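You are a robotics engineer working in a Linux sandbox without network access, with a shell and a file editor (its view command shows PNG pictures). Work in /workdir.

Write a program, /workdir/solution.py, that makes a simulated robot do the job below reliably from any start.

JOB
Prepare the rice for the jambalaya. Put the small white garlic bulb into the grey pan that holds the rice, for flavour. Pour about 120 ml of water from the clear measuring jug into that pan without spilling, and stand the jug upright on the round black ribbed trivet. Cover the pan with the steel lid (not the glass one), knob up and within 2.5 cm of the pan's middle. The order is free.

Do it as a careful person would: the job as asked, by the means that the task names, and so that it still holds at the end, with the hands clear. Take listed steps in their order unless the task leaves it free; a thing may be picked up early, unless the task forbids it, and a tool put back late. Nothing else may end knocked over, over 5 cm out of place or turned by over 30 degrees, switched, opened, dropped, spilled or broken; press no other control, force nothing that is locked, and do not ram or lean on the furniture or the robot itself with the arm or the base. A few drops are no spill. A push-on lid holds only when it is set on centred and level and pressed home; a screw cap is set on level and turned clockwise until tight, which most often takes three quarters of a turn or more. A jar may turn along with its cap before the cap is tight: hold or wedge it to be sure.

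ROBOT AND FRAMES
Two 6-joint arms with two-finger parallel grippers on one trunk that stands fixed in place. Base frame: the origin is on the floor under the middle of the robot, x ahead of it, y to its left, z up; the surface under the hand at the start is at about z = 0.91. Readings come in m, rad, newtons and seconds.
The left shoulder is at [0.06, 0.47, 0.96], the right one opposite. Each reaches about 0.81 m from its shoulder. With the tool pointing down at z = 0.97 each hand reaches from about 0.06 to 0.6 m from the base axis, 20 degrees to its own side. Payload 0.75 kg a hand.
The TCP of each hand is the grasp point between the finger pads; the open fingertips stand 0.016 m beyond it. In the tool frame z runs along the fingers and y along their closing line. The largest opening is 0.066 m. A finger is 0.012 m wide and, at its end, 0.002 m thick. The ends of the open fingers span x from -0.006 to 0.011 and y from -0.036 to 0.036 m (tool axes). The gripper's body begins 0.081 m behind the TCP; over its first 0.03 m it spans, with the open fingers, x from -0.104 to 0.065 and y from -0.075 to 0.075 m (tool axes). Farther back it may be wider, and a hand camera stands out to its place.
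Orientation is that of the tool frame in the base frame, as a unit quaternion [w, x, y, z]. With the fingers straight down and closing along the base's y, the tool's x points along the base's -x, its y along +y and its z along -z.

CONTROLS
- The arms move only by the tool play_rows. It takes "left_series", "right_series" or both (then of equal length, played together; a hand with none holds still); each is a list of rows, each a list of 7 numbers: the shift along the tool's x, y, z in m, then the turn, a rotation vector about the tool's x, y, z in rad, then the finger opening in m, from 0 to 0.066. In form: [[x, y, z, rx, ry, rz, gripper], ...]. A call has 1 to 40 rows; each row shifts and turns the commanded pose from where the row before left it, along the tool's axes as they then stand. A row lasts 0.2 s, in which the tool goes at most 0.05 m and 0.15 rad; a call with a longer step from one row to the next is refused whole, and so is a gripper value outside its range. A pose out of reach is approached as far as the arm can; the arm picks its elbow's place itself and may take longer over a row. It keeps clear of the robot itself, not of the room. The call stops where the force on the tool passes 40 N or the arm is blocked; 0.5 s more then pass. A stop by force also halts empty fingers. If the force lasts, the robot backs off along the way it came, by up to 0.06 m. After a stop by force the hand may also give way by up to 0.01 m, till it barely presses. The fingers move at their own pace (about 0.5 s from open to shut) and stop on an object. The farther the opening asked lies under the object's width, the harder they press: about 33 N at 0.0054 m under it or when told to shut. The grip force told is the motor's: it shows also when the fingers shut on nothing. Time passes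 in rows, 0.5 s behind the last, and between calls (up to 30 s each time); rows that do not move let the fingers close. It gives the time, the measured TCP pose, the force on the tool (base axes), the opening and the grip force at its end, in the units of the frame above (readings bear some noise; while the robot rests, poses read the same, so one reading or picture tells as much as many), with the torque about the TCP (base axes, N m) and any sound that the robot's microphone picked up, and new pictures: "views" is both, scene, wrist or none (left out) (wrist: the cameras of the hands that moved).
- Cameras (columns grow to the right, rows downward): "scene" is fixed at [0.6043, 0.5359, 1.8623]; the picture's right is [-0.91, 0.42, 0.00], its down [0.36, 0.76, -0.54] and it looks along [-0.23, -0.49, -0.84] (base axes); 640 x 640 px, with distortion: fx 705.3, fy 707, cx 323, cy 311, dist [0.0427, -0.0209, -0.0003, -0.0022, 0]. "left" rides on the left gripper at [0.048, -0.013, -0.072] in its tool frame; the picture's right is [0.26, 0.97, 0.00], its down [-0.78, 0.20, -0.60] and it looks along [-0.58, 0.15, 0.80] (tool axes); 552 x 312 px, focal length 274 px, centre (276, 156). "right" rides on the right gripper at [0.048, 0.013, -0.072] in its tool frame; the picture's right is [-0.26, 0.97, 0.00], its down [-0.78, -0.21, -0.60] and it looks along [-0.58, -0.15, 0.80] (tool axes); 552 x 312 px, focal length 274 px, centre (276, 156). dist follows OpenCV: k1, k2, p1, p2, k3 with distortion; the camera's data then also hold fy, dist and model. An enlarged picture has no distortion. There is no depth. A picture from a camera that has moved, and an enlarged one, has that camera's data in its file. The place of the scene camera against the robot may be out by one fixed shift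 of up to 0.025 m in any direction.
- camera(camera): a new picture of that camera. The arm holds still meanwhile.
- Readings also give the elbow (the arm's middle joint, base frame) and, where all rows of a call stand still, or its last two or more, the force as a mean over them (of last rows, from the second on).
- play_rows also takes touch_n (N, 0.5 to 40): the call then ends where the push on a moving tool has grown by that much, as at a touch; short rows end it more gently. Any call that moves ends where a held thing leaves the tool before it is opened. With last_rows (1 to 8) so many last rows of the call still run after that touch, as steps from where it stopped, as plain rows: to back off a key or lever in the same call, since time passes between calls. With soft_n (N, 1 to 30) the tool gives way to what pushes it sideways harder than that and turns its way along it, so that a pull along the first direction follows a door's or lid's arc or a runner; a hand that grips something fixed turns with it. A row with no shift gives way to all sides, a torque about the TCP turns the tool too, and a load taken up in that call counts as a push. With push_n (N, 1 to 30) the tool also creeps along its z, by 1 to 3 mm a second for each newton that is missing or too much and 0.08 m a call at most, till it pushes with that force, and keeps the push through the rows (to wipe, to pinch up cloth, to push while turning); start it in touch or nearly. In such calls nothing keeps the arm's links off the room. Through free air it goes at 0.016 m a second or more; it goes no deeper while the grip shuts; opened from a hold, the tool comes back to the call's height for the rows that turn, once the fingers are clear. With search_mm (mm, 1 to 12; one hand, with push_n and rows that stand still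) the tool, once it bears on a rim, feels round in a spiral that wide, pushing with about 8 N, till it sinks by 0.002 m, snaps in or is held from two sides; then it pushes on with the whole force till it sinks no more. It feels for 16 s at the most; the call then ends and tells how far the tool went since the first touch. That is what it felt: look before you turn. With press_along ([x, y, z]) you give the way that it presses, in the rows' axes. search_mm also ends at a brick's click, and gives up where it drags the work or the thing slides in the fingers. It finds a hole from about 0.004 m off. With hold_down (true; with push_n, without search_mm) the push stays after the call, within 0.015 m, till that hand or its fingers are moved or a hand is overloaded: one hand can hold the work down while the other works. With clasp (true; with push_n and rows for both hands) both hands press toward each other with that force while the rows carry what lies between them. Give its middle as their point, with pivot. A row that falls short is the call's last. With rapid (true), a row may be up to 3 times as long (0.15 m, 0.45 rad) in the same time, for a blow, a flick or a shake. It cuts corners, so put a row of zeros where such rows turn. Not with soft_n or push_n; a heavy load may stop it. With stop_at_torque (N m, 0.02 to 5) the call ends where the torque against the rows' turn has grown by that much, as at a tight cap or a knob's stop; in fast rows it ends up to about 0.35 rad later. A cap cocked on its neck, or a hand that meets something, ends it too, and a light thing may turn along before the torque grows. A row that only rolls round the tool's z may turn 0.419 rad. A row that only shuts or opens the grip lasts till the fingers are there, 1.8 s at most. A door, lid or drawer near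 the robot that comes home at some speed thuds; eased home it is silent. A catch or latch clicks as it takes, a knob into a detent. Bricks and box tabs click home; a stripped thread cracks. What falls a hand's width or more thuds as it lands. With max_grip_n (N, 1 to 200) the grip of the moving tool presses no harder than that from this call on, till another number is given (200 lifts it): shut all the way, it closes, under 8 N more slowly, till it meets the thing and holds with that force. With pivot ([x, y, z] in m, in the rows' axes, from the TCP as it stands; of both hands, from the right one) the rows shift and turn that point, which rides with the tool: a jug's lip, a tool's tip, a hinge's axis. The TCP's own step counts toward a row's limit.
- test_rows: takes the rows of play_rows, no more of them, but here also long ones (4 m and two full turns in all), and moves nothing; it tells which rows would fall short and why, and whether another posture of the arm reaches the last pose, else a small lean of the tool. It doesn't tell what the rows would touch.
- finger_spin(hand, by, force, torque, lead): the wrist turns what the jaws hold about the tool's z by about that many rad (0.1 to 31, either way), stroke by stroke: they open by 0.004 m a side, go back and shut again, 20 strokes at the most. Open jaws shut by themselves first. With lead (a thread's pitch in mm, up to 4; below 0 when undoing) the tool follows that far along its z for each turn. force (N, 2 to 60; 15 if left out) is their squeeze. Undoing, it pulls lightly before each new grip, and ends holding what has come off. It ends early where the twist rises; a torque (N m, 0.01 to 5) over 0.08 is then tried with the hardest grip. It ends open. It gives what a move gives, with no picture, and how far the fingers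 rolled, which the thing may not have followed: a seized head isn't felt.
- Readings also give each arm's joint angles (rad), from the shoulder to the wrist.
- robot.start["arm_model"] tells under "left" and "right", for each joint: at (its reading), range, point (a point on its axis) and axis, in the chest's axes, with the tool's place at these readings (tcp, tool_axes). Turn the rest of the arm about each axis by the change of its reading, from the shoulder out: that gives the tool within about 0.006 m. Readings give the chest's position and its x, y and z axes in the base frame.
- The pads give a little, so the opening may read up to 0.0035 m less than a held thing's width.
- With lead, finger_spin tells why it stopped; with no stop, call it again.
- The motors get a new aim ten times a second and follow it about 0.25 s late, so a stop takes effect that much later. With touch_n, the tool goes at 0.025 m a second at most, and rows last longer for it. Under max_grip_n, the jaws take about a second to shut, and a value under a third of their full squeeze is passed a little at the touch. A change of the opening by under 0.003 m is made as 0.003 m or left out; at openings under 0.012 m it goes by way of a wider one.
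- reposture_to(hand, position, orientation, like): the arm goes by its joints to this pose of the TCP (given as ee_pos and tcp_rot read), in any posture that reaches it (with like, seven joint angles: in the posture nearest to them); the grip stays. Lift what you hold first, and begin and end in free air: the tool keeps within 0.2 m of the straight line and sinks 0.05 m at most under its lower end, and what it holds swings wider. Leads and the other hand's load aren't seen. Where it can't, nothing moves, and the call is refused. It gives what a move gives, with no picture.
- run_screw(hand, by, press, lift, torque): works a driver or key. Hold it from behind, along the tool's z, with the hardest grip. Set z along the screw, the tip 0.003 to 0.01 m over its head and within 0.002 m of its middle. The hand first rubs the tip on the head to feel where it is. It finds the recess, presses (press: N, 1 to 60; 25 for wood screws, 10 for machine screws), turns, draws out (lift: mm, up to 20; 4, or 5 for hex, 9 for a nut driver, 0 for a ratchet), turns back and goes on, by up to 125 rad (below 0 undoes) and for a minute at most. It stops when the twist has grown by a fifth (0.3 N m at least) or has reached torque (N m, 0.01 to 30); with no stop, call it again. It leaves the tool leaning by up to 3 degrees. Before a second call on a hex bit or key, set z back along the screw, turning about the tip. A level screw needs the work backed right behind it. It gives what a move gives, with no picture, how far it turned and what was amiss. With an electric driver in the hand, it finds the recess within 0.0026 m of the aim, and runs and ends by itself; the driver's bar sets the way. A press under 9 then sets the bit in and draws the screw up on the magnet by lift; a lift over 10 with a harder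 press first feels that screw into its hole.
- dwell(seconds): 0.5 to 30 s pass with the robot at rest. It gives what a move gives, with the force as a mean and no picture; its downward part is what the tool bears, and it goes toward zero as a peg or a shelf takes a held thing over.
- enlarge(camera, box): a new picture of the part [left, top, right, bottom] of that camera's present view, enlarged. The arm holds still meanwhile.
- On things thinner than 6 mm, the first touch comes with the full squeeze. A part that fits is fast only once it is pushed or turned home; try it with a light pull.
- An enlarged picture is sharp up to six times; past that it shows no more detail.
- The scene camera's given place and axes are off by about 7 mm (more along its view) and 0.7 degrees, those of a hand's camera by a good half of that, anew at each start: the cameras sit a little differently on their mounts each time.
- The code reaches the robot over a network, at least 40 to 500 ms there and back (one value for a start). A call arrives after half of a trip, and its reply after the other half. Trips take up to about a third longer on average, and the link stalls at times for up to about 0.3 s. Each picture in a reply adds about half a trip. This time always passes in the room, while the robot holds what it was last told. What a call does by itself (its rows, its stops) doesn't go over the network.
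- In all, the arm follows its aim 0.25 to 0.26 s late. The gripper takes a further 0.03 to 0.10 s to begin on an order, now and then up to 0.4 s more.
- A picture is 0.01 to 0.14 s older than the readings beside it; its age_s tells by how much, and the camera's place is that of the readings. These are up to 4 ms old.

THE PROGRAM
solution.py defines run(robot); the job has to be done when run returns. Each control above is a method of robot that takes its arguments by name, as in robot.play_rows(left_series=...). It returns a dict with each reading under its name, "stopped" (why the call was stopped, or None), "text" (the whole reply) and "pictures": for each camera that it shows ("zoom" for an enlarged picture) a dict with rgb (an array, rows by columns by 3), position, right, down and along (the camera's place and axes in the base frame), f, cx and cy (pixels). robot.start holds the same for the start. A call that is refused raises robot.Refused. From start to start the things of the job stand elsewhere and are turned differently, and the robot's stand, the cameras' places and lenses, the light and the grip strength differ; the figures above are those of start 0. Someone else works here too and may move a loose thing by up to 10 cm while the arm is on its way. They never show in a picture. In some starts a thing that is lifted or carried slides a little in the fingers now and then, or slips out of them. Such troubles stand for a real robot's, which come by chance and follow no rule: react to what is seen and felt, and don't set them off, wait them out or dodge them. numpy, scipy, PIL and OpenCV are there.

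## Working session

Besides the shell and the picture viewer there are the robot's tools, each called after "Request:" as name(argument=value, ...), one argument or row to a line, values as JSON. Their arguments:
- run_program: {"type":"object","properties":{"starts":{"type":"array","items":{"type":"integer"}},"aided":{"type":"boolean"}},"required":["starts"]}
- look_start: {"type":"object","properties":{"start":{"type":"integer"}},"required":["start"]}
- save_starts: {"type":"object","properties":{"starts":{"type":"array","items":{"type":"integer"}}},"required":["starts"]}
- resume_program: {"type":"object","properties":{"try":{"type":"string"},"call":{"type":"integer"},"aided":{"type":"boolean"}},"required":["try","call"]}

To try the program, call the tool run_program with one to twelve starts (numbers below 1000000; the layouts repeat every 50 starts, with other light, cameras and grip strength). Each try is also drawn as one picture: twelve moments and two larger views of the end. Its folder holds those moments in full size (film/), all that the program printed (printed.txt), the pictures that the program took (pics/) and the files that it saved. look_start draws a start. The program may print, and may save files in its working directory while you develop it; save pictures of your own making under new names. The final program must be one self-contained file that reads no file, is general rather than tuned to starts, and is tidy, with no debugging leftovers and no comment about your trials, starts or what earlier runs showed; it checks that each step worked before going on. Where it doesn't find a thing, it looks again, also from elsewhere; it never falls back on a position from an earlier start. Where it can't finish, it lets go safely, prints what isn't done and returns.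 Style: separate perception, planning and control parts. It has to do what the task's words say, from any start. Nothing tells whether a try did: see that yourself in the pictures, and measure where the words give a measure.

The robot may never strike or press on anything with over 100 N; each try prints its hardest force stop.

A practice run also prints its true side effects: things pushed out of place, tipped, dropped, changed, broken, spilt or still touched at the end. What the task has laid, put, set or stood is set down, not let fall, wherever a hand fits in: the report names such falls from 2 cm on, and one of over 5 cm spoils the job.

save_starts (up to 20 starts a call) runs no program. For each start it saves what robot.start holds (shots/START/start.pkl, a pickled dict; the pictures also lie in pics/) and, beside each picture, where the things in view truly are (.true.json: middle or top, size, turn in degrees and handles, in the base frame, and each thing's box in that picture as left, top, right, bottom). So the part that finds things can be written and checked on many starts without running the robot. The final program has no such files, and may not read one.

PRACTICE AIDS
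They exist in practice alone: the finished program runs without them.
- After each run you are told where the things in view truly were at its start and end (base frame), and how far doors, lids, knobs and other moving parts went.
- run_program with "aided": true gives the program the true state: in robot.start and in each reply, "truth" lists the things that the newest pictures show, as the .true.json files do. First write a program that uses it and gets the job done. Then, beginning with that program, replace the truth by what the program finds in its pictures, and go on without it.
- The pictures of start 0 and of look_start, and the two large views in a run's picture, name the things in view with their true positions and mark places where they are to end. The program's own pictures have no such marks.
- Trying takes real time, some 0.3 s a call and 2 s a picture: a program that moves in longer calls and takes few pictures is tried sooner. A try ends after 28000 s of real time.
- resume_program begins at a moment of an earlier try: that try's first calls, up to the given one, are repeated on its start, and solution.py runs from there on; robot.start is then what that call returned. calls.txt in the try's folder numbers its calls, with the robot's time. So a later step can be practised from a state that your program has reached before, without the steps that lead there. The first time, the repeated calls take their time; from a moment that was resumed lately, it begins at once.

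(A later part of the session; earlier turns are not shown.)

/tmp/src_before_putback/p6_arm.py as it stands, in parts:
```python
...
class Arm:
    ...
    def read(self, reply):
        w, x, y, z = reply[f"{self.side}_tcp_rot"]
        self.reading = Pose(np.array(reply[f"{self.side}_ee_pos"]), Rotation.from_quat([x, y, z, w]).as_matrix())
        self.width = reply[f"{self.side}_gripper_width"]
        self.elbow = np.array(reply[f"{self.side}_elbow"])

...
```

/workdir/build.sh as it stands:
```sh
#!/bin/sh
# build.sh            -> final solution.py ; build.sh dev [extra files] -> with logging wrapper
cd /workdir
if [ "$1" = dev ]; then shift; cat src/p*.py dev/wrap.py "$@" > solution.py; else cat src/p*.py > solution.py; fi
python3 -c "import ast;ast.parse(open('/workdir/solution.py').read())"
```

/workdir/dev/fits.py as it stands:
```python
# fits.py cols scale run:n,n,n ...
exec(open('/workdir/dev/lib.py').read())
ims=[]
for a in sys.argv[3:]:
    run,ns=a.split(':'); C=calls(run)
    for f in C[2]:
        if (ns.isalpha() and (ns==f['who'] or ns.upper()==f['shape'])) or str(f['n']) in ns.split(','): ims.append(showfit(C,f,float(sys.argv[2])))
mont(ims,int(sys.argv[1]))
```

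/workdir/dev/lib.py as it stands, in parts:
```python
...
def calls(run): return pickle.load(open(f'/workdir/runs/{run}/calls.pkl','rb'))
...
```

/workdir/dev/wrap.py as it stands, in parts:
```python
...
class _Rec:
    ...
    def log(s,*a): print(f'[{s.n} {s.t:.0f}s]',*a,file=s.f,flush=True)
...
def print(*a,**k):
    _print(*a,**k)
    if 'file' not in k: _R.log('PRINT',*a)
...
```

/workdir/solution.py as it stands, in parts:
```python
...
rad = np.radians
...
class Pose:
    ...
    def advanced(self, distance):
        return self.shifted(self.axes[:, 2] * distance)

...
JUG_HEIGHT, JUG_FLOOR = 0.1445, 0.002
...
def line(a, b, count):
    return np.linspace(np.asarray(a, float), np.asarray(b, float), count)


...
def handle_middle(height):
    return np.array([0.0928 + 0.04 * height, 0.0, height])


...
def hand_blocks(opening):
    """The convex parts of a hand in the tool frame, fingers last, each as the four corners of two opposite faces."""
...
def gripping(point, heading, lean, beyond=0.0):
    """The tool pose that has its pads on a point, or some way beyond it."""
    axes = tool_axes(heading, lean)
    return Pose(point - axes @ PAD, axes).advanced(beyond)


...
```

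```bash
cd /workdir && cut -c1-210 runs/029_start151/log.txt | grep -A6 "^\[299 "; python3 - <<'EOF'
import pickle,numpy as np
S,C,F=pickle.load(open('runs/029_start151/calls.pkl','rb'))
for c in C:
    if 225<=c[0]<=299 and c[1]=='play_rows':
        r=c[3]; print(c[0],len(c[2]['left_series']),np.round(r['left_joint angles'],3),np.round(r['left_force'],0))
EOF
python3 dev/fits.py 4 0.6 029_start150:130,133,145,148,160,164,177,180
```

```text
[299 685s] release width 0.066 tool [0.4233 0.0282 1.068 ]
[302 693s] confirm steel lid sup 0.28/0.22/1.00 REJECTED shift [-20, 21, 4] turn [ 1.3  1.5 -0. ] tilt 2.0 true [-42, 1, 10] t6
[302 693s] PRINT Trying again, because the steel lid is not where it was set down.
[303 693s] confirm steel lid sup 0.31/0.22/1.00 REJECTED shift [-20, 21, 4] turn [ 1.6  1.6 -0. ] tilt 2.3 true [-43, 2, 10] t6
[304 693s] confirm steel lid sup 0.29/0.21/1.00 REJECTED shift [-20, 21, 4] turn [ 1.4  1.5 -0. ] tilt 2.1 true [-42, 1, 10] t6
[306 693s] confirm steel lid sup 0.31/0.23/0.91 REJECTED shift [26, 20, -8] turn [-0.1 -0.2 -0. ] tilt 0.2 true [330, -158, -100] t6
[307 693s] confirm steel lid sup 0.34/0.24/0.88 REJECTED shift [-1, -13, 12] turn [ 0.1 -0.   0. ] tilt 0.1 true [361, -122, -80] t6
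225 5 [ 0.773  0.267  0.     1.403  0.305  0.529 -0.442] [-8.  8. -4.]
227 6 [ 0.77   0.264  0.     1.4    0.311  0.545 -0.452] [-15.  12.  -8.]
228 5 [ 0.77   0.265  0.     1.401  0.318  0.543 -0.45 ] [-14.  12.  -9.]
229 5 [ 0.77   0.267  0.     1.4    0.323  0.543 -0.459] [-15.  12.  -8.]
230 5 [ 0.77   0.267  0.     1.405  0.323  0.538 -0.457] [-13.  10.  -7.]
232 5 [ 0.77   0.269  0.     1.405  0.309  0.532 -0.447] [-12.  11.  -8.]
233 5 [ 0.77   0.269  0.     1.401  0.316  0.536 -0.452] [-13.  12.  -8.]
234 5 [ 0.77   0.269  0.     1.407  0.319  0.534 -0.454] [-12.  12.  -8.]
235 5 [ 0.77   0.269  0.     1.405  0.323  0.536 -0.457] [-13.  11.  -9.]
236 23 [ 0.176  0.386  0.     1.562  1.082  0.747 -1.534] [3. 1. 5.]
237 6 [ 0.178  0.384  0.     1.562  1.084  0.752 -1.538] [ 2.  0. -9.]
238 5 [ 0.19   0.367  0.     1.56   1.079  0.756 -1.539] [10. -0. -8.]
239 6 [ 0.199  0.372  0.     1.562  1.079  0.742 -1.541] [-18.   4.  -3.]
241 5 [ 0.192  0.396  0.     1.517  1.065  0.792 -1.541] [-17.   2.  -2.]
242 6 [ 0.19   0.398  0.     1.517  1.065  0.785 -1.546] [-12.   2.  -1.]
243 6 [ 0.19   0.394  0.     1.515  1.063  0.787 -1.552] [12. -4. -7.]
244 6 [ 0.19   0.393  0.     1.515  1.063  0.794 -1.55 ] [ 6. -2. -7.]
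245 7 [ 0.19   0.431  0.     1.546  1.131  0.759 -1.63 ] [1. 1. 4.]
246 10 [ 0.192  0.456  0.     1.567  1.187  0.735 -1.691] [2. 0. 8.]
247 2 [ 0.185  0.456  0.     1.599  1.297  0.733 -1.813] [10. -2.  1.]
248 1 [ 0.185  0.456  0.     1.599  1.3    0.733 -1.817] [ 1. -1.  1.]
249 2 [ 0.185  0.456  0.     1.599  1.3    0.733 -1.817] [ 2. -1.  0.]
250 10 [ 0.082  0.318  0.     1.763  1.365  0.822 -1.955] [17. -3. -5.]
251 26 [-0.639 -0.396  0.     1.649  0.044  1.85  -0.609] [  1.   0. -10.]
253 18 [ 0.459  0.124  0.     1.169 -0.035  1.662  0.08 ] [-16.   9. -14.]
255 15 [ 0.18   0.082  0.     1.869  1.012  0.574 -1.337] [2. 0. 7.]
256 6 [ 0.175  0.082  0.     1.861  0.963  0.609 -1.3  ] [ 2. -2. -6.]
257 6 [ 0.171  0.072  0.     1.862  0.949  0.611 -1.295] [ 7. -1. -5.]
258 6 [ 0.171  0.077  0.     1.862  0.948  0.606 -1.297] [-14.   0.  -2.]
260 8 [ 0.237  0.281  0.     1.735  1.038  0.499 -1.363] [-16.   6.  -1.]
261 6 [ 0.243  0.281  0.     1.733  1.044  0.503 -1.358] [11. -2. -4.]
262 6 [ 0.243  0.265  0.     1.733  1.031  0.51  -1.342] [ 9. -3. -6.]
263 6 [ 0.243  0.274  0.     1.731  1.033  0.508 -1.346] [-9.  3.  3.]
265 6 [ 0.244  0.276  0.     1.731  1.03   0.51  -1.342] [-7.  2.  3.]
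266 6 [ 0.244  0.269  0.     1.733  1.037  0.506 -1.353] [15. -5. -5.]
267 6 [ 0.244  0.267  0.     1.733  1.042  0.506 -1.354] [ 9. -4. -5.]
268 7 [ 0.26   0.321  0.     1.7    1.056  0.476 -1.365] [-12.   4.   2.]
269 6 [ 0.264  0.321  0.     1.7    1.056  0.485 -1.361] [ 8. -3. -6.]
270 6 [ 0.264  0.316  0.     1.7    1.056  0.487 -1.361] [ 9. -3. -6.]
271 6 [ 0.258  0.319  0.     1.7    1.052  0.489 -1.363] [-11.   0.   1.]
272 8 [ 0.278  0.386  0.     1.646  1.068  0.461 -1.374] [-13.   5.   2.]
273 6 [ 0.281  0.389  0.     1.641  1.059  0.464 -1.361] [-11.   2.   2.]
274 6 [ 0.279  0.387  0.     1.655  1.073  0.466 -1.374] [18. -5. -3.]
275 6 [ 0.279  0.386  0.     1.649  1.068  0.466 -1.367] [ 6. -2. -6.]
277 6 [ 0.278  0.386  0.     1.648  1.079  0.466 -1.384] [-8.  1.  3.]
278 6 [ 0.278  0.387  0.     1.653  1.086  0.454 -1.393] [ 4. -2.  6.]
279 6 [ 0.278  0.384  0.     1.653  1.087  0.463 -1.384] [ 8. -3. -5.]
280 1 [ 0.276  0.382  0.     1.651  1.072  0.464 -1.367] [ 3. -0. -1.]
281 10 [ 0.276  0.325  0.     1.613  1.016  0.522 -1.326] [  0.  -2. -11.]
283 22 [ 0.815  0.272  0.     1.351  0.178  0.539 -0.3  ] [-13.  16.  -9.]
284 6 [ 0.812  0.293  0.     1.344  0.182  0.548 -0.297] [-15.  14.  -9.]
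285 5 [ 0.799  0.295  0.     1.344  0.209  0.543 -0.312] [-10.   8.  -5.]
286 5 [ 0.796  0.297  0.     1.342  0.213  0.55  -0.311] [-14.  14.  -9.]
288 5 [ 0.787  0.25   0.     1.391  0.239  0.531 -0.309] [ 13. -13.  -1.]
289 5 [ 0.784  0.262  0.     1.403  0.237  0.525 -0.326] [-14.  13.  -8.]
290 5 [ 0.784  0.264  0.     1.401  0.239  0.525 -0.333] [-14.  13.  -7.]
291 5 [ 0.784  0.264  0.     1.4    0.244  0.531 -0.335] [-14.  12.  -8.]
293 6 [ 0.789  0.278  0.     1.44   0.278  0.473 -0.375] [0. 0. 5.]
294 10 [ 0.785  0.272  0.     1.475  0.321  0.456 -0.403] [ 2. -5. 16.]
295 2 [ 0.785  0.236  0.     1.553  0.4    0.363 -0.487] [ 14. -14.   6.]
298 1 [ 0.785  0.236  0.     1.557  0.401  0.36  -0.487] [-3.  2. -2.]
299 2 [ 0.785  0.236  0.     1.557  0.401  0.36  -0.487] [-2.  2. -2.]
```

View /workdir/pics/a.png

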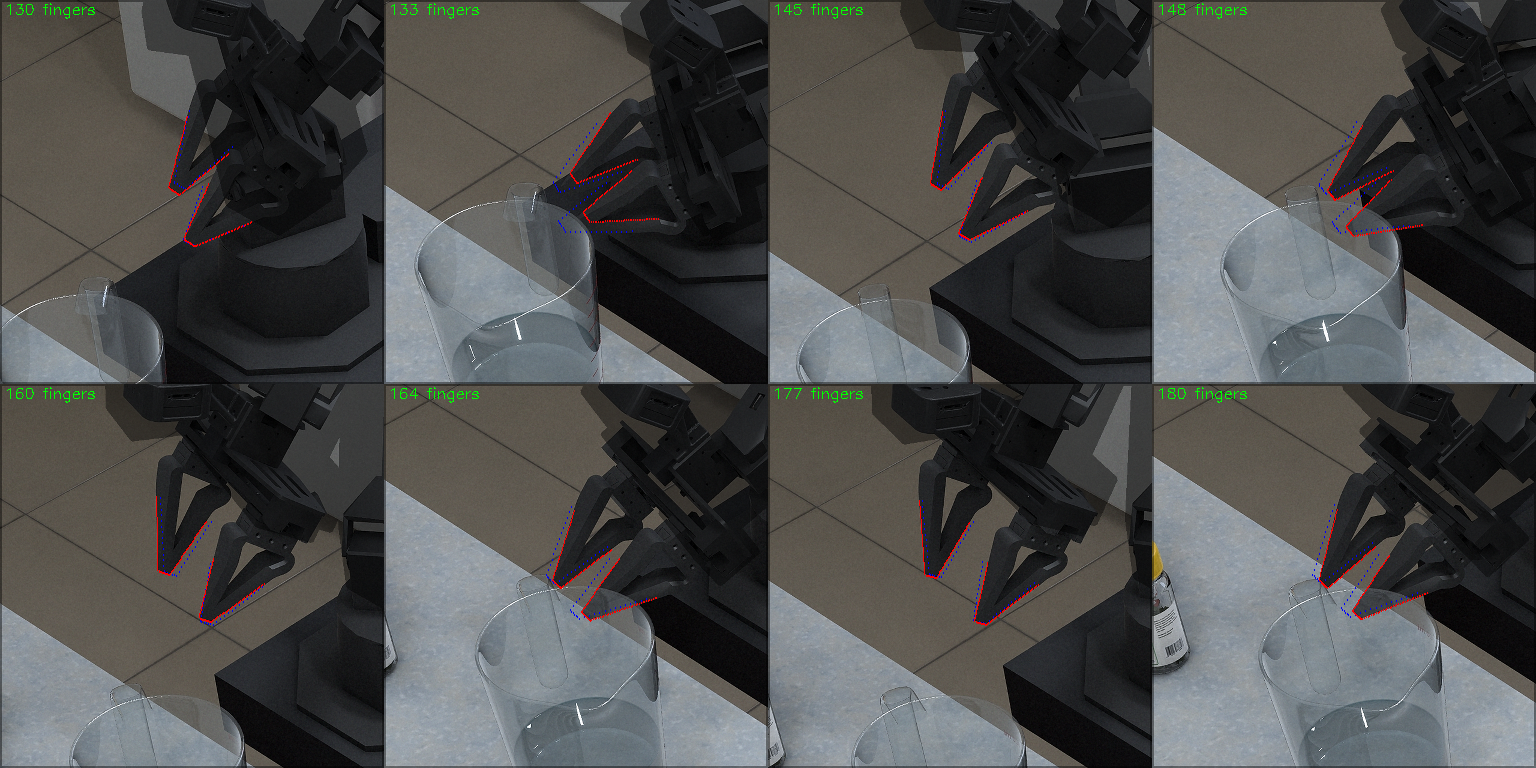

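```bash
cd /workdir && cut -c1-210 runs/029_start150/log.txt | awk '/^\[192 /{f=1} f' | head -22; grep -n "force on the tool" runs/029_start150/log.txt | cut -c1-120; python3 dev/fits.py 3 0.8 029_start150:137,152,169,185,199,200,201
```

```text
[192 500s] drift jug sup 0.80/0.69/1.00 shift [-1, 0, -1] turn [-0.7 -0.3  0. ] tilt 0.8 true [12, -7, -1] t0 y-1
[193 500s] fingers in tool [-1, 2, 2] turn [-0.3 -2.6 -5.5]
[194 503s] settle right left [-1, 0, -1] 0.2deg q2 [-24, 9] offset [16, -10, 2] twist [ 3.9 -1.1 -5.5]
[195 503s] drift jug sup 0.85/0.73/1.00 shift [-1, 1, 0] turn [-0.7 -0.3  0. ] tilt 0.8 true [13, -7, 0] t0 y-1
[196 503s] fingers in tool [3, 8, -4] turn [-5.3 -1.2 -1.3]
[197 506s] settle right left [-1, 2, 0] 0.5deg q2 [-24, 4] offset [12, -1, 0] twist [-1.5 -2.  -6.9]
[198 508s] settle right left [-1, 2, -1] 0.3deg q2 [-24, 5] offset [12, -1, 0] twist [-1.5 -2.  -6.9]
[199 510s] settle right left [1, 2, -2] 0.9deg q2 [-24, 14] offset [12, -1, 0] twist [-1.5 -2.  -6.9]
[200 510s] drift jug sup 0.68/0.55/1.00 shift [4, 1, -1] turn [-1.  -0.3  0.3] tilt 1.1 true [12, -8, 0] t1 y-4
[201 512s] grip jug rim=False width 0.0089 truth [0.44, -0.339, 0.983]
[203 514s] locate_held_jug jug sup 0.83/0.71/1.00 shift [11, 4, -1] turn [-1.1 -3.4  2.1] tilt 5.4 true [11, -12, 7] t5 y-0
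[204 514s] confirm pan sup 0.91/0.72/1.00 shift [0, 0, 0] turn [0. 0. 0.] tilt 0.0 true [16, -2, 0] t0
[204 514s] plan the side of the pan 0.39 [ 0.5051 -0.3183  1.1033] heading -8 lean 69
[205 522s] settle right left [1, -1, 2] 2.5deg q2 [-57, -8] offset [25, 4, 1] twist [-1.5 -2.  -6.9]
[206 522s] locate_held_jug jug sup 0.83/0.68/1.00 shift [0, 2, 3] turn [ 0.3 -0.7 -0.6] tilt 2.1 true [12, -7, 2] t1 y1
[207 527s] settle right left [-1, -2, 0] 0.6deg q2 [-62, -8] offset [23, 5, 3] twist [-1.5 -2.  -6.9]
[208 527s] locate_held_jug jug sup 0.86/0.72/1.00 shift [-1, 0, -1] turn [-0.1  0.3  0.4] tilt 0.2 true [12, -5, 2] t1 y1
[208 527s] water 352.2 keeps at 58.14
[210 543s] settle right left [-2, -1, -2] 1.2deg q2 [-62, -12] offset [23, 5, 3] twist [-1.5 -2.  -6.9]
[211 543s] drift pan sup 0.93/0.72/1.00 shift [0, 0, 0] turn [-0.  0.  0.] tilt 0.0 true [16, -2, 0] t0
[216 567s] tip aimed 60.13 reached 60.35
[217 567s] locate_held_jug jug sup 0.82/0.69/1.00 shift [0, 0, -1] turn [ 0.1  0.3 -0.1] tilt 1.4 true [12, -6, 2] t1 y0
41:[48 137s] play_rows ['stopped in row 11 (left hand): the force on the tool passed its limit at 40 N (the readings are
42:[49 139s] play_rows ['stopped in row 2 (left hand): the force on the tool passed its limit at 40 N (the readings are 
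```

View /workdir/pics/a.png

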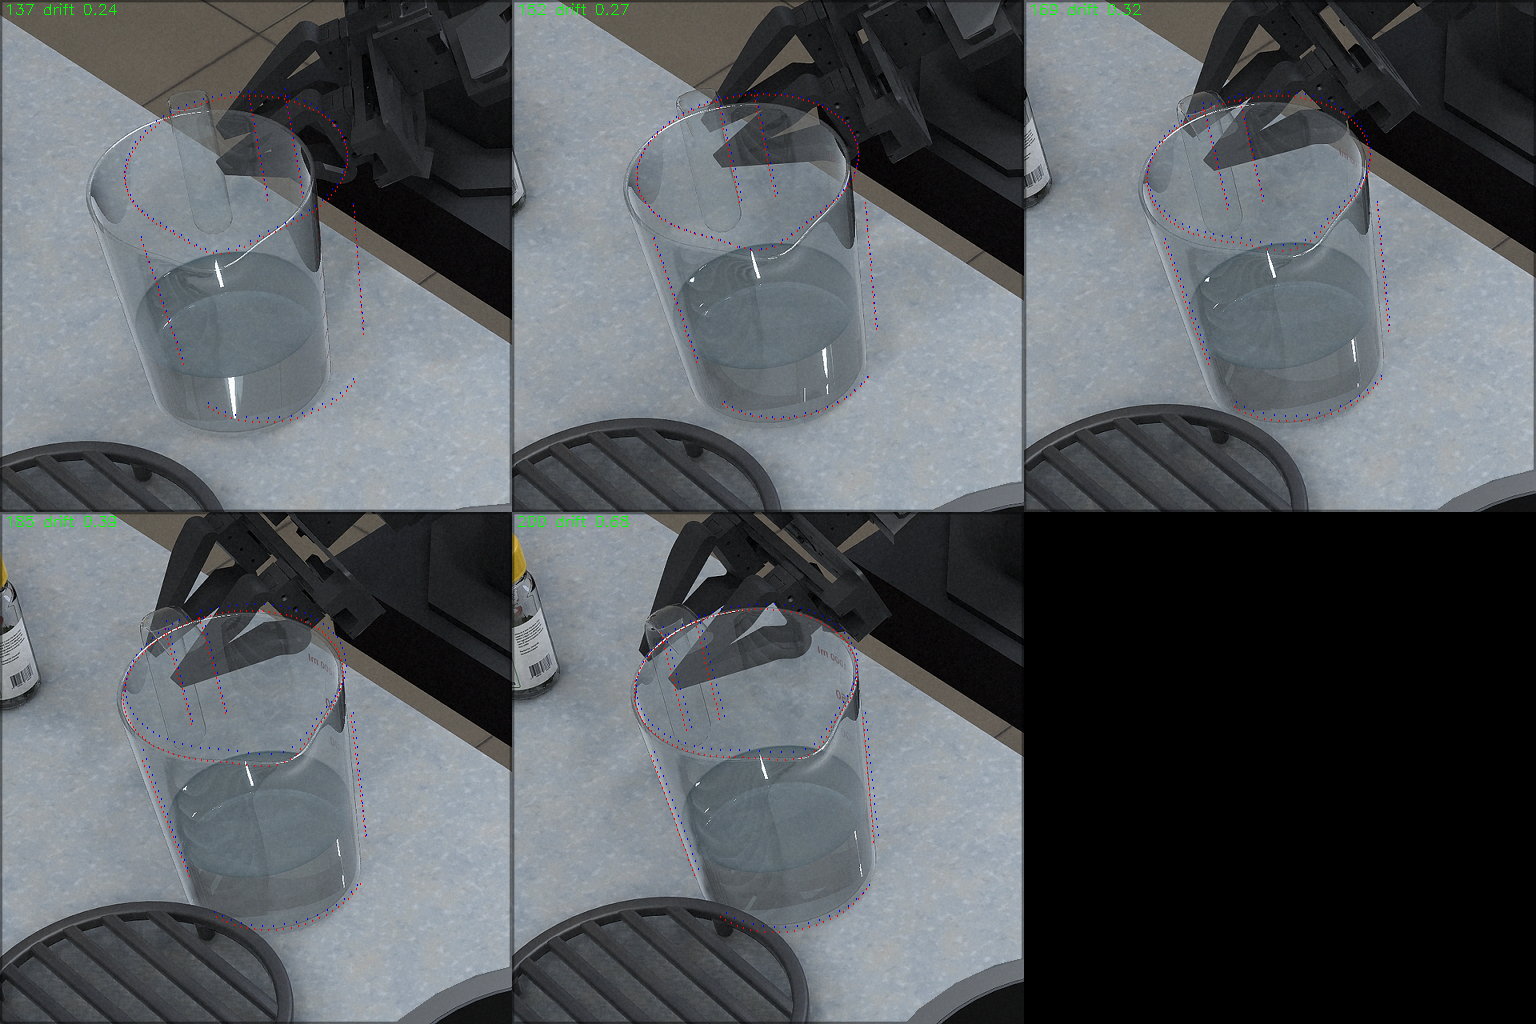

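```bash
cd /workdir && cat > dev/jgrip.py <<'EOF'
import sys,re,glob,numpy as np
for d in sys.argv[1:]:
  for f in sorted(glob.glob(f'runs/{d}*/log.txt')):
    L=open(f).read().split('\n'); plan=None; fing=[]
    for i,l in enumerate(L):
        m=re.search(r'plan the jug ([\d.]+) .*heading (-?\d+) lean (\d+)',l)
        if m: plan=m; fing=[]
        m=re.search(r'fingers (None|in tool (\[.*?\]) turn (\[.*?\]))',l)
        if m: fing.append(re.sub(r'\s+',' ',(m[2] or 'None')+(m[3] or '')).replace(', ',','))
        if 'grip jug rim=False' in l or 'jug is not where it was.' in l:
            dr=[x for x in L[:i] if 'drift jug' in x][-1]
            o=f"{f[5:17]} h{plan[2]:>4} L{plan[3]} "+' '.join(fing)+' D'+re.search(r'sup (\S+)',dr)[1][:4]+re.search(r'shift (\[.*?\])',dr)[1].replace(' ','')
            if 'grip' in l:
                h=[x for x in L[i:i+4] if 'held' in x]
                if h and 'shift' in h[0]:
                    s=np.array(eval(re.search(r'shift (\[.*?\])',h[0])[1]),float); a=np.radians(float(plan[2]))
                    t=re.search(r'turn \[(.*?)\]',h[0])[1].split()
                    o+=f" w{l.split('width ')[1][:6]} ahead {s[0]*np.cos(a)+s[1]*np.sin(a):.0f} left {-s[0]*np.sin(a)+s[1]*np.cos(a):.0f} up {s[2]:.0f} yaw {t[2]}"
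            else: o+=' PUSHED'
            print(o)
EOF
python3 dev/jgrip.py 020 021 023 029
```

```text
020_start102 h  83 L83 [1,-3,-3][ 3.4 -3. 1.9] [0,-5,-1][ 0.8 -0.6 -2.2] D0.87[-1,-4,-5] w0.0062 ahead 0 left 0 up -5 yaw 1.2
020_start104 h   6 L57 [-2,6,6][ 0.3 -0.3 -0.9] [-2,-2,2][-0.9 -1.4 -0.7] D0.81[-1,0,-1] w0.0074 ahead -2 left 1 up -1 yaw -1.3
020_start106 h -24 L63 [5,3,-5][-2.8 -0.6 -0.2] [0,3,-2][-3. 3.4 -0.3] D0.92[-1,2,-4] w0.007  ahead -7 left -1 up -1 yaw -2.1
020_start109 h -16 L69 [1,8,0][-2.5 3.7 -0.3] [1,5,-4][-3.1 -5.1 -0.2] D0.93[-3,0,-4] w0.0075 ahead -5 left -5 up -3 yaw -1.6
020_start112 h -29 L76 [-1,-2,2][ 0.5 5.6 -1. ] [0,-1,-1][3.7 0.6 6.8] D0.85[-1,2,-5] w0.0084 ahead -6 left -3 up -12 yaw 3.6
020_start113 h -17 L69 [2,5,-1][-1.1 0. 1.3] [1,3,-2][0.7 2.8 0.1] D0.94[-4,-1,-8] w0.0075 ahead -4 left -7 up -12 yaw 1.3
020_start114 h -14 L69 [-4,-7,8][ 3.9 4.7 -1.1] [0,-7,6][ 2.6 -2.6 0.2] D0.98[-3,3,-6] w0.0086 ahead -1 left 8 up -8 yaw -1.3
020_start115 h   6 L69 [-1,-1,1][ 1.4 1.2 -1. ] [1,-5,0][ 1.2 1. -0. ] D0.88[0,2,-6] w0.0073 ahead 3 left 7 up -11 yaw 0.5
020_start116 h  -2 L76 [-1,4,2][0.1 3.6 2.3] [0,-5,5][ 2.4 -0.8 0.9] D0.81[-3,-1,-5] w0.0096 ahead 9 left -3 up -6 yaw 7.
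020_start117 h   5 L76 [2,2,-4][-1.1 1.3 -0.3] [2,11,0][-1.6 3.2 0.4] D0.93[-5,-3,-7] w0.0066 ahead -6 left -6 up -8 yaw 0.8
020_start119 h  30 L69 [-2,-4,1][ 2.6 0.1 -0.4] [-1,-3,-1][1.5 1. 0.2] D0.87[0,2,1] w0.0087 ahead -5 left -10 up -25 yaw 8.2
021_start103 h  -3 L63 [0,-1,1][0.7 3.5 0.4] [1,-8,2][ 2. 2. -0.] D0.90[0,0,0] w0.0086 ahead 6 left 5 up -4 yaw 2.3
021_start120 h   7 L57 [-3,1,3][0.5 2.4 2.1] [-2,-6,3][3.4 1. 1.8] D0.88[-3,-2,-5] w0.0086 ahead -5 left -7 up -11 yaw 0.2
021_start122 h  82 L69 [-5,-8,3][ 0.9 -0.9 1.4] [1,-1,-1][ 1.7 0.3 -0.8] D0.97[1,2,-5] w0.0086 ahead -2 left -0 up -4 yaw -0.6
021_start123 h  62 L69 [-2,3,4][-1.6 2.1 -1.1] [0,-2,-1][ 1.2 -6.7 0.6] D0.79[-3,-3,-5] w0.0062 ahead -1 left 3 up -1 yaw 0.2
021_start124 h  -4 L57 [0,3,1][ 0.7 -0.1 0.5] [0,0,1][-0.5 -0. 0.3] D0.96[-3,0,-4] w0.0084 ahead -7 left -3 up -10 yaw 1.8
021_start125 h   7 L69 [-4,-2,5][ 2.4 0.5 -0.2] [-1,2,2][ 0.1 -1.6 0. ] D0.93[-1,2,-5] w0.007  ahead -3 left -1 up -7 yaw -1.3
021_start128 h  -7 L76 [-1,10,-3][-3.6 -1.6 -0.7] [-1,7,-5][-2.8 0.8 -0.5] D0.93[-2,4,-7] w0.0063 ahead 1 left 6 up -8 yaw -0.9
021_start129 h  68 L76 [1,-3,-3][-1.3 1.7 -7.5] [-1,-4,-3][ 2. 2.9 -2.9] D0.75[-1,-2,-3] w0.0099 ahead 9 left 2 up -5 yaw -5.6
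021_start131 h -19 L69 [2,6,1][1.7 1.6 0.5] [-1,-1,1][0.6 0.6 0.3] D0.87[0,-4,-5] w0.0062 ahead 1 left -10 up -8 yaw -3.4
021_start132 h  92 L69 [1,0,0][-0.7 -0.1 0. ] [1,-3,0][ 1.7 0.3 -0.1] D0.97[-1,0,-1] w0.007  ahead 1 left 1 up 0 yaw 0.3
021_start133 h  31 L69 [-1,3,0][-0.2 0.2 -2.1] [-3,8,4][-2.9 0. 0.3] D0.88[-1,2,-4] w0.007  ahead 2 left 3 up -7 yaw 0.1
021_start134 h -19 L83 [1,6,2][0.2 1.4 0.2] [-1,-1,2][ 1.8 0.2 -0.2] D0.79[-1,-7,-6] w0.0068 ahead -1 left -11 up -5 yaw 1.2
023_start135 h  63 L69 [-1,-3,1][3.3 2.1 0.9] [0,-3,-2][0.6 0.5 0.2] D0.83[0,-5,-5] w0.007  ahead -7 left -2 up -6 yaw 1.
023_start136 h -44 L69 [-2,0,3][2.4 4.3 1.2] [-1,-2,3][-0.6 -5. -0.7] D0.98[-3,2,-5] w0.0078 ahead -2 left -1 up -9 yaw -0.6
023_start137 h  20 L69 [-3,2,6][3.6 2.6 1.1] [-1,-5,2][ 0.6 -2.6 -0.3] D0.89[0,2,1] w0.0071 ahead -4 left -3 up -4 yaw 0.2
023_start138 h   0 L69 [-3,5,5][5.8 2.3 1.4] [-8,-13,9][ 4.2 -2.5 0.5] D0.77[0,0,1] w0.0083 ahead 2 left -9 up -6 yaw 1.7
023_start139 h  26 L69 [-1,2,2][ 0.3 4.1 -0.1] [0,-7,3][ 2.8 -1.1 0.5] D0.97[-3,-1,-5] w0.009  ahead -1 left 5 up -13 yaw 0.7
023_start140 h   9 L69 [1,2,-1][-2. 2.8 -1. ] [1,-1,-4][ 2.3 -0.3 -0.6] D0.97[0,2,-4] w0.0078 ahead -2 left 3 up -2 yaw 2.1
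023_start141 h  36 L69 [-5,5,4][-1.3 0.1 0.3] [-3,0,6][-0.2 -0. 0.5] D0.96[0,2,-5] w0.007  ahead 1 left 1 up -4 yaw -0.4
023_start142 h  32 L69 [0,6,0][0.1 2.6 1.8] [0,2,1][ 0.2 -0.2 0.1] D0.84[-3,-3,-6] w0.0089 ahead 1 left -1 up -10 yaw 3.3
023_start143 h  -2 L69 [-3,-1,3][ 2.3 -1.2 -0.8] [-1,1,2][-0.9 0.2 -0.3] D0.86[-2,3,-6] w0.0074 ahead -7 left 1 up -9 yaw -1.9
023_start145 h  17 L69 [0,-2,0][0.6 1.8 0.7] [1,-7,1][0.6 1.5 0.1] D0.96[-1,0,-1] w0.0064 ahead 1 left 6 up -2 yaw 0.
023_start146 h  34 L69 [-3,-3,5][2.2 2.3 1.4] [0,-4,-2][1.6 2.9 0.3] D0.85[-4,-4,-6] w0.0072 ahead -10 left -3 up -9 yaw 1.9
023_start147 h  74 L63 [-2,-2,2][ 0.6 -0.5 -0.5] [1,-1,-1][ 0.7 0.2 -0.2] D0.89[-3,1,-4] w0.0078 ahead 1 left 1 up -4 yaw -0.3
029_start148 h -22 L83 [0,3,2][ 1.9 -1.6 -0.5] [-1,-2,3][ 2. 2.5 -0.6] D0.88[-2,1,0] w0.0069 ahead -9 left 3 up 2 yaw 1.6
029_start148 h -11 L83 [-1,3,3][ 2.3 -0.8 -0.7] [-1,-3,1][-0.4 -0.4 -0.2] D0.86[-1,1,0] w0.0056 ahead -1 left 2 up 0 yaw 0.4
029_start149 h  40 L76 [1,4,1][-1. 2.4 -0.8] [1,6,2][-1. 0.7 0. ] D0.83[1,-2,-4] w0.0077 ahead -1 left -10 up -7 yaw 0.9
029_start149 h -18 L76 [1,4,1][-2.2 -1.4 -0.6] [1,2,-1][-1.1 1. 0.4] D0.70[1,-2,-4] w0.0075 ahead 3 left -4 up -7 yaw 0.3
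029_start150 h -38 L69 [-1,2,1][-5.4 -5.4 -0.3] [4,-6,-15][-5.3 -1.2 -3.5] D0.24[1,0,-2] PUSHED
029_start150 h -28 L69 [-1,-1,1][-3.5 -5.7 -2.1] [4,5,-5][-4.3 0.5 -0.3] D0.27[1,1,0] PUSHED
029_start150 h -19 L63 [-1,-2,0][-2.2 -4.2 -2.5] [3,4,-3][-4.5 -1. -1. ] D0.32[3,3,0] PUSHED
029_start150 h -14 L63 [-1,0,1][-0.6 -3. -3.9] [3,5,-3][-4.4 -1.1 -1.6] D0.39[0,-2,-6] PUSHED
029_start150 h  -9 L69 [-1,2,2][-0.3 -2.6 -5.5] [3,8,-4][-5.3 -1.2 -1.3] D0.68[4,1,-1] w0.0089 ahead 10 left 6 up -1 yaw 2.1
029_start150 h -17 L69 [0,-4,-2][-2.3 -3.8 -5.4] [3,6,-3][-5. -1.1 -0.5] D0.76[4,4,-1] w0.0094 ahead 3 left 11 up 1 yaw 2.6
029_start151 h  82 L69 [0,-2,1][-1.7 1. 0. ] [-2,3,2][-1. 1. -0.] D0.91[-1,0,-2] w0.007  ahead 2 left 7 up -5 yaw 0.1
029_start151 h -28 L69 [3,3,-6][-3.1 0.5 0.1] [0,4,-2][-0.8 -2.6 0.1] D0.98[-1,0,-1] w0.0068 ahead 0 left -1 up 0 yaw 0.6
```

```bash
cd /workdir && cat src/p2_shapes.py | sed -n 1,200p
```

```text
# ======================================================================================
# Perception: the things of the job
# ======================================================================================
# Each outline is given in the thing's own frame (origin under its middle, z up) as seen
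# from an eye in that frame. The jug's x points from its axis to its handle.

PAN_HEIGHT, PAN_MOUTH, PAN_FLANGE, PAN_FLOOR = 0.104, 0.0828, 0.0965, 0.007
LID_RADIUS, LID_SKIRT, LID_EDGE, LID_DOME = 0.091, 0.006, 0.0088, 0.025
KNOB_RADIUS, KNOB_UNDERSIDE, KNOB_TOP = 0.0186, 0.0452, 0.0525
KNOB_HEAD = [(0.009, 0.041), (0.018, 0.0445), (0.0186, 0.0464), (0.0186, 0.0519), (0.0168, 0.0537), (0.002, 0.0555)]
TRIVET_RADIUS, TRIVET_HEIGHT = 0.09, 0.018
GARLIC_RADIUS, GARLIC_WAIST = 0.0268, 0.018
JUG_HEIGHT, JUG_FLOOR = 0.1445, 0.002
JUG_LIP = np.array([-0.071, 0.0, JUG_HEIGHT])
JUG_MARKS = np.array([JUG_FLOOR, 0.0186, 0.0348, 0.0506, 0.0656, 0.0798, 0.0938, 0.1073, 0.1203])
ML_PER_MARK = 125


def circle(radius, height, count=192, middle=np.pi, span=2 * np.pi):
    angles = middle + span * ((np.arange(count) + 0.5) / count - 0.5)
    return np.column_stack([radius * np.cos(angles), radius * np.sin(angles), np.full(count, height)])


def line(a, b, count):
    return np.linspace(np.asarray(a, float), np.asarray(b, float), count)


def flanks(kind, eye, heights, radii):
    """The two side edges of a body of revolution."""
    slope = np.gradient(radii, heights)
    half = np.arccos(np.clip((radii + slope * (eye[2] - heights)) / np.hypot(eye[0], eye[1]), -1, 1))
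    edges = []
    for side in (1, -1):
        angles = bearing(eye) + side * half
        edges.append((kind, np.column_stack([radii * np.cos(angles), radii * np.sin(angles), heights])[::side]))
    return edges


def steepness(eye, height):
    return np.arctan2(eye[2] - height, np.hypot(eye[0], eye[1]))


def pan_outline(eye):
    curves = [("dark inside", circle(PAN_MOUTH, PAN_HEIGHT)), ("step", circle(PAN_FLANGE, PAN_HEIGHT, 128))]
    if steepness(eye, 0.03) < rad(62):
        curves.append(("step", circle(0.084, 0.0303, 48, bearing(eye), 1.8)))
    return curves


def silhouette(points, eye, count):
    """The edge of a small convex body with these points on it, once round from its lowest place."""
    along = unit(points.mean(axis=0) - eye)
    right = unit(np.cross(along, UP + [1e-3, 0, 0]))
    local = (points - eye) @ np.column_stack([right, np.cross(right, along), along])
    flat = 1000 * local[:, :2] / local[:, 2:]
    hull = cv2.convexHull(flat.astype(np.float32), returnPoints=False).ravel()
    hull = np.roll(hull, -(np.arctan2(flat[hull, 0], -flat[hull, 1]) % (2 * np.pi)).argmin())
    lengths = np.linalg.norm(flat[hull] - flat[np.roll(hull, 1)], axis=1).cumsum()
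    shares = (np.arange(count) + 0.5) / count * lengths[-1] + lengths[0] / 2
    return np.column_stack([np.interp(shares, lengths, each, period=lengths[-1]) for each in points[hull].T])


def knob_outline(eye):
    """The knob's head, without the part that lies on the stem and on its mirror image; from aside, the stem too."""
    head = silhouette(np.concatenate([circle(radius, height, 48) for radius, height in KNOB_HEAD]), eye, 104)
    curves = [("dark inside", head if steepness(eye, 0.04) > rad(68) else head[12:-12])]
    if steepness(eye, 0.04) < rad(42):
        heights = np.linspace(0.027, 0.037 if steepness(eye, 0.04) < rad(20) else 0.032, 12)
        curves += flanks("dark inside", eye, heights, 0.0133 - 0.108 * heights)
    return curves


def lid_outline(eye):
    """From low down, the lid's dome hides its far edge."""
    ring, fall = circle(1.0, 0.0), (LID_DOME - LID_EDGE) / LID_RADIUS ** 2
    radii = np.minimum(ring @ eye + np.sqrt((ring @ eye) ** 2 + max(eye[2] - LID_DOME, 0.002) / fall), LID_RADIUS)
    return [("step", ring * radii[:, None] + UP * (LID_DOME - fall * radii[:, None] ** 2))] + knob_outline(eye)


def trivet_outline(eye):
    return [("dark inside", circle(TRIVET_RADIUS, 0.0155, 96, bearing(eye) + np.pi, np.pi)),
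            ("dark inside", circle(TRIVET_RADIUS, 0.0114, 96, bearing(eye), np.pi))]


def garlic_outline(eye):
    """The edge of a squat ellipsoid, without the part where the stem sticks out."""
    size = np.array([GARLIC_RADIUS, GARLIC_RADIUS, GARLIC_WAIST + 0.001])
    sight = (eye - UP * GARLIC_WAIST) / size
    inset = 1 / max(np.linalg.norm(sight), 1.5)
    across = unit(np.cross(UP, sight + [1e-6, 0, 0]))
    axes = np.column_stack([across, np.cross(unit(sight), across), unit(sight)])
    span = 2 * np.pi - (0.9 if steepness(eye, GARLIC_WAIST) < rad(55) else 0)
    ring = circle(np.sqrt(1 - inset ** 2), inset, 96, -np.pi / 2, span)
    return [("warm", ring @ axes.T * size + UP * GARLIC_WAIST)]


def handle_middle(height):
    return np.array([0.0928 + 0.04 * height, 0.0, height])


def jug_rim():
    rim = circle(1.0, JUG_HEIGHT, 224)
    rim[:, :2] *= (0.0592 + 0.0117 * np.exp(-(np.arctan2(rim[:, 1], -rim[:, 0]) / 0.3) ** 2))[:, None]
    return rim


def jug_body(eye):
    heights = np.linspace(0.012, 0.11, 48)
    return flanks("glass", eye, heights, 0.0508 + 0.0673 * heights) + [
        ("glass", circle(0.051, -0.0005, 48, bearing(eye), 2.0))]


def jug_handle(eye):
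    across = np.cross(UP, unit((eye - handle_middle(0.08)) * [1, 1, 0]))
    size = np.array([0.0063, 0.0104, 0.0])
    edge = size ** 2 * across / np.linalg.norm(size * across)
    return [("glass", line(handle_middle(0.04), handle_middle(0.115), 40) + side * edge) for side in (1, -1)]


def jug_outline(eye):
    return [("glint", jug_rim())] + jug_body(eye) + jug_handle(eye)


def round_rim(_eye):
    return [("glint", circle(0.0592, JUG_HEIGHT))]


def jug_without_heading(eye):
    return round_rim(eye) + jug_body(eye)


def water_edge(levels, up):
    """Where water surfaces with this upward direction meet the jug's wall."""
    ring, levels = circle(1.0, 0.0), np.asarray(levels)[..., None]
    dip = -(ring @ up) / up[2]
    radii = (0.0483 + 0.0673 * levels) / (1 - 0.0673 * dip)
    return ring * radii[..., None] + UP * (levels + radii * dip)[..., None]


def water_outline(eye, level, up):
    return [("water", water_edge(level, up)), ("glass", circle(0.0486, 0.0015, 48, bearing(eye), 2.0))]


def volume_at(level):
    return np.interp(level, JUG_MARKS, ML_PER_MARK * np.arange(len(JUG_MARKS)))


def level_of(volume):
    return np.interp(volume, ML_PER_MARK * np.arange(len(JUG_MARKS)), JUG_MARKS)


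def finger_corners(opening, side, depth):
    """The four corners of a finger's section at this tool z."""
    back = 0.016 - depth
    inner, outer = side * (opening / 2 + 0.0004 + 0.1 * back), side * (opening / 2 + 0.0024 + 0.42 * back)
    near, far = 0.008 + 0.21 * back, -0.0016 - 0.35 * back
    return np.array([[near, outer, depth], [near, inner, depth], [far, inner, depth], [far, outer, depth]])


def finger_outline(opening):
    curves = []
    for side in (1, -1):
        tip, root = finger_corners(opening, side, 0.016), finger_corners(opening, side, -0.008)
        for a, b, count in [(root[0], tip[0], 48), (tip[1], tip[2], 16), (tip[2], root[2], 32)]:
            curves.append(("dark inside", line(a, b, count + 4)[2:-2][::side]))
    return curves


def finger_silhouette(eye, opening):
    """The outline of both fingertips, seen from a place in the tool frame."""
    right = unit(np.cross([0.01, 0.0, 1.0], eye))
    picture_axes, curves = np.array([right, np.cross(unit(eye), right)]), []
    for side in (1, -1):
        corners = np.concatenate([finger_corners(opening, side, depth) for depth in (0.016, -0.03)])
        hull = cv2.convexHull((1000 * corners @ picture_axes.T).astype(np.float32), returnPoints=False).ravel()
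        for a, b in zip(hull, np.roll(hull, -1)):
            if min(a, b) < 4 and np.linalg.norm(picture_axes @ (corners[a] - corners[b])) > 0.004:
                curves.append(("finger", line(corners[a], corners[b], 16 if max(a, b) < 4 else 40)))
    return curves


def hand_blocks(opening):
    """The convex parts of a hand in the tool frame, fingers last, each as the four corners of two opposite faces."""
    def bar(section, half_width):
        return np.array([[[x, y, z] for x, z in section] for y in (-half_width, half_width)])

    def box(low, high, front, back, half_width):
        return bar([(low, front), (high, front), (high, back), (low, back)], half_width)

    blocks = [box(-0.022, 0.022, -0.081, -0.113, 0.075), box(0.03, 0.065, -0.075, -0.111, 0.03),
              box(-0.033, 0.033, -0.113, -0.23, 0.033), box(-0.072, -0.033, -0.115, -0.145, 0.015),
              bar([(-0.062, -0.112), (-0.102, -0.094), (-0.113, -0.118), (-0.072, -0.137)], 0.022)]
    for side in (1, -1):
        tip, knuckle = finger_corners(opening, side, 0.016), finger_corners(opening, side, -0.035)
        root = knuckle + [[0, 0, -0.046], [0, 0, -0.046], [-0.004, 0, -0.046], [-0.004, 0, -0.046]]
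        blocks += [np.array([tip, knuckle]), np.array([knuckle, root])]
    return blocks
```

```bash
cd /workdir && ./build.sh && cat > /tmp/cl.py <<'EOF'
exec(open('/workdir/solution.py').read())
def pts(op):
    P=[]
    for k,(f,b) in enumerate(hand_blocks(op)):
        e=[*zip(f,b),*zip(f,np.roll(f,1,axis=0)),*zip(b,np.roll(b,1,axis=0))]
        P.append(np.concatenate([line(a,c,30) for a,c in e]))
    return P
def gap(P):
    r=np.hypot(P[:,0],P[:,1])-(0.0508+0.0673*np.minimum(P[:,2],JUG_HEIGHT)); ab=P[:,2]-JUG_HEIGHT
    return np.where(ab>0,np.hypot(np.maximum(r,0),ab),r).min()
for lean in (57,69,83):
  for sw in (6,11,16,21):
    g=gripping(handle_middle(0.096),np.pi/2+rad(sw),rad(lean),0.006)
    G=[gap(g(p))*1000 for p in pts(0.031)]
    g2=g.advanced(-0.026); G2=[gap(g2(p))*1000 for p in pts(0.043)]
    print(lean,sw,'rail %.0f cam %.0f'%(G[0],G[1]),'fingers',np.round(G[5:]),'entry',np.round(G2[5:]))
EOF
python3 /tmp/cl.py
```

```text
57 6 rail 9 cam 48 fingers [ 1.  1. 56. 60.] entry [ 7.  7. 61. 70.]
57 11 rail 16 cam 53 fingers [ 4.  4. 54. 60.] entry [11. 12. 61. 72.]
57 16 rail 22 cam 59 fingers [ 7.  7. 52. 61.] entry [14. 16. 60. 74.]
57 21 rail 28 cam 65 fingers [ 9. 10. 50. 61.] entry [17. 21. 60. 75.]
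69 6 rail 14 cam 50 fingers [ 4.  4. 56. 61.] entry [11. 14. 61. 74.]
69 11 rail 21 cam 56 fingers [ 7.  8. 54. 62.] entry [14. 19. 61. 77.]
69 16 rail 29 cam 62 fingers [10. 11. 52. 63.] entry [16. 25. 61. 79.]
69 21 rail 36 cam 67 fingers [12. 15. 50. 64.] entry [18. 30. 60. 81.]
83 6 rail 25 cam 49 fingers [ 8.  8. 55. 64.] entry [13. 21. 61. 79.]
83 11 rail 32 cam 55 fingers [10. 12. 53. 65.] entry [16. 27. 61. 81.]
83 16 rail 40 cam 61 fingers [12. 16. 51. 66.] entry [18. 33. 61. 84.]
83 21 rail 48 cam 66 fingers [13. 20. 49. 68.] entry [19. 38. 61. 86.]
```

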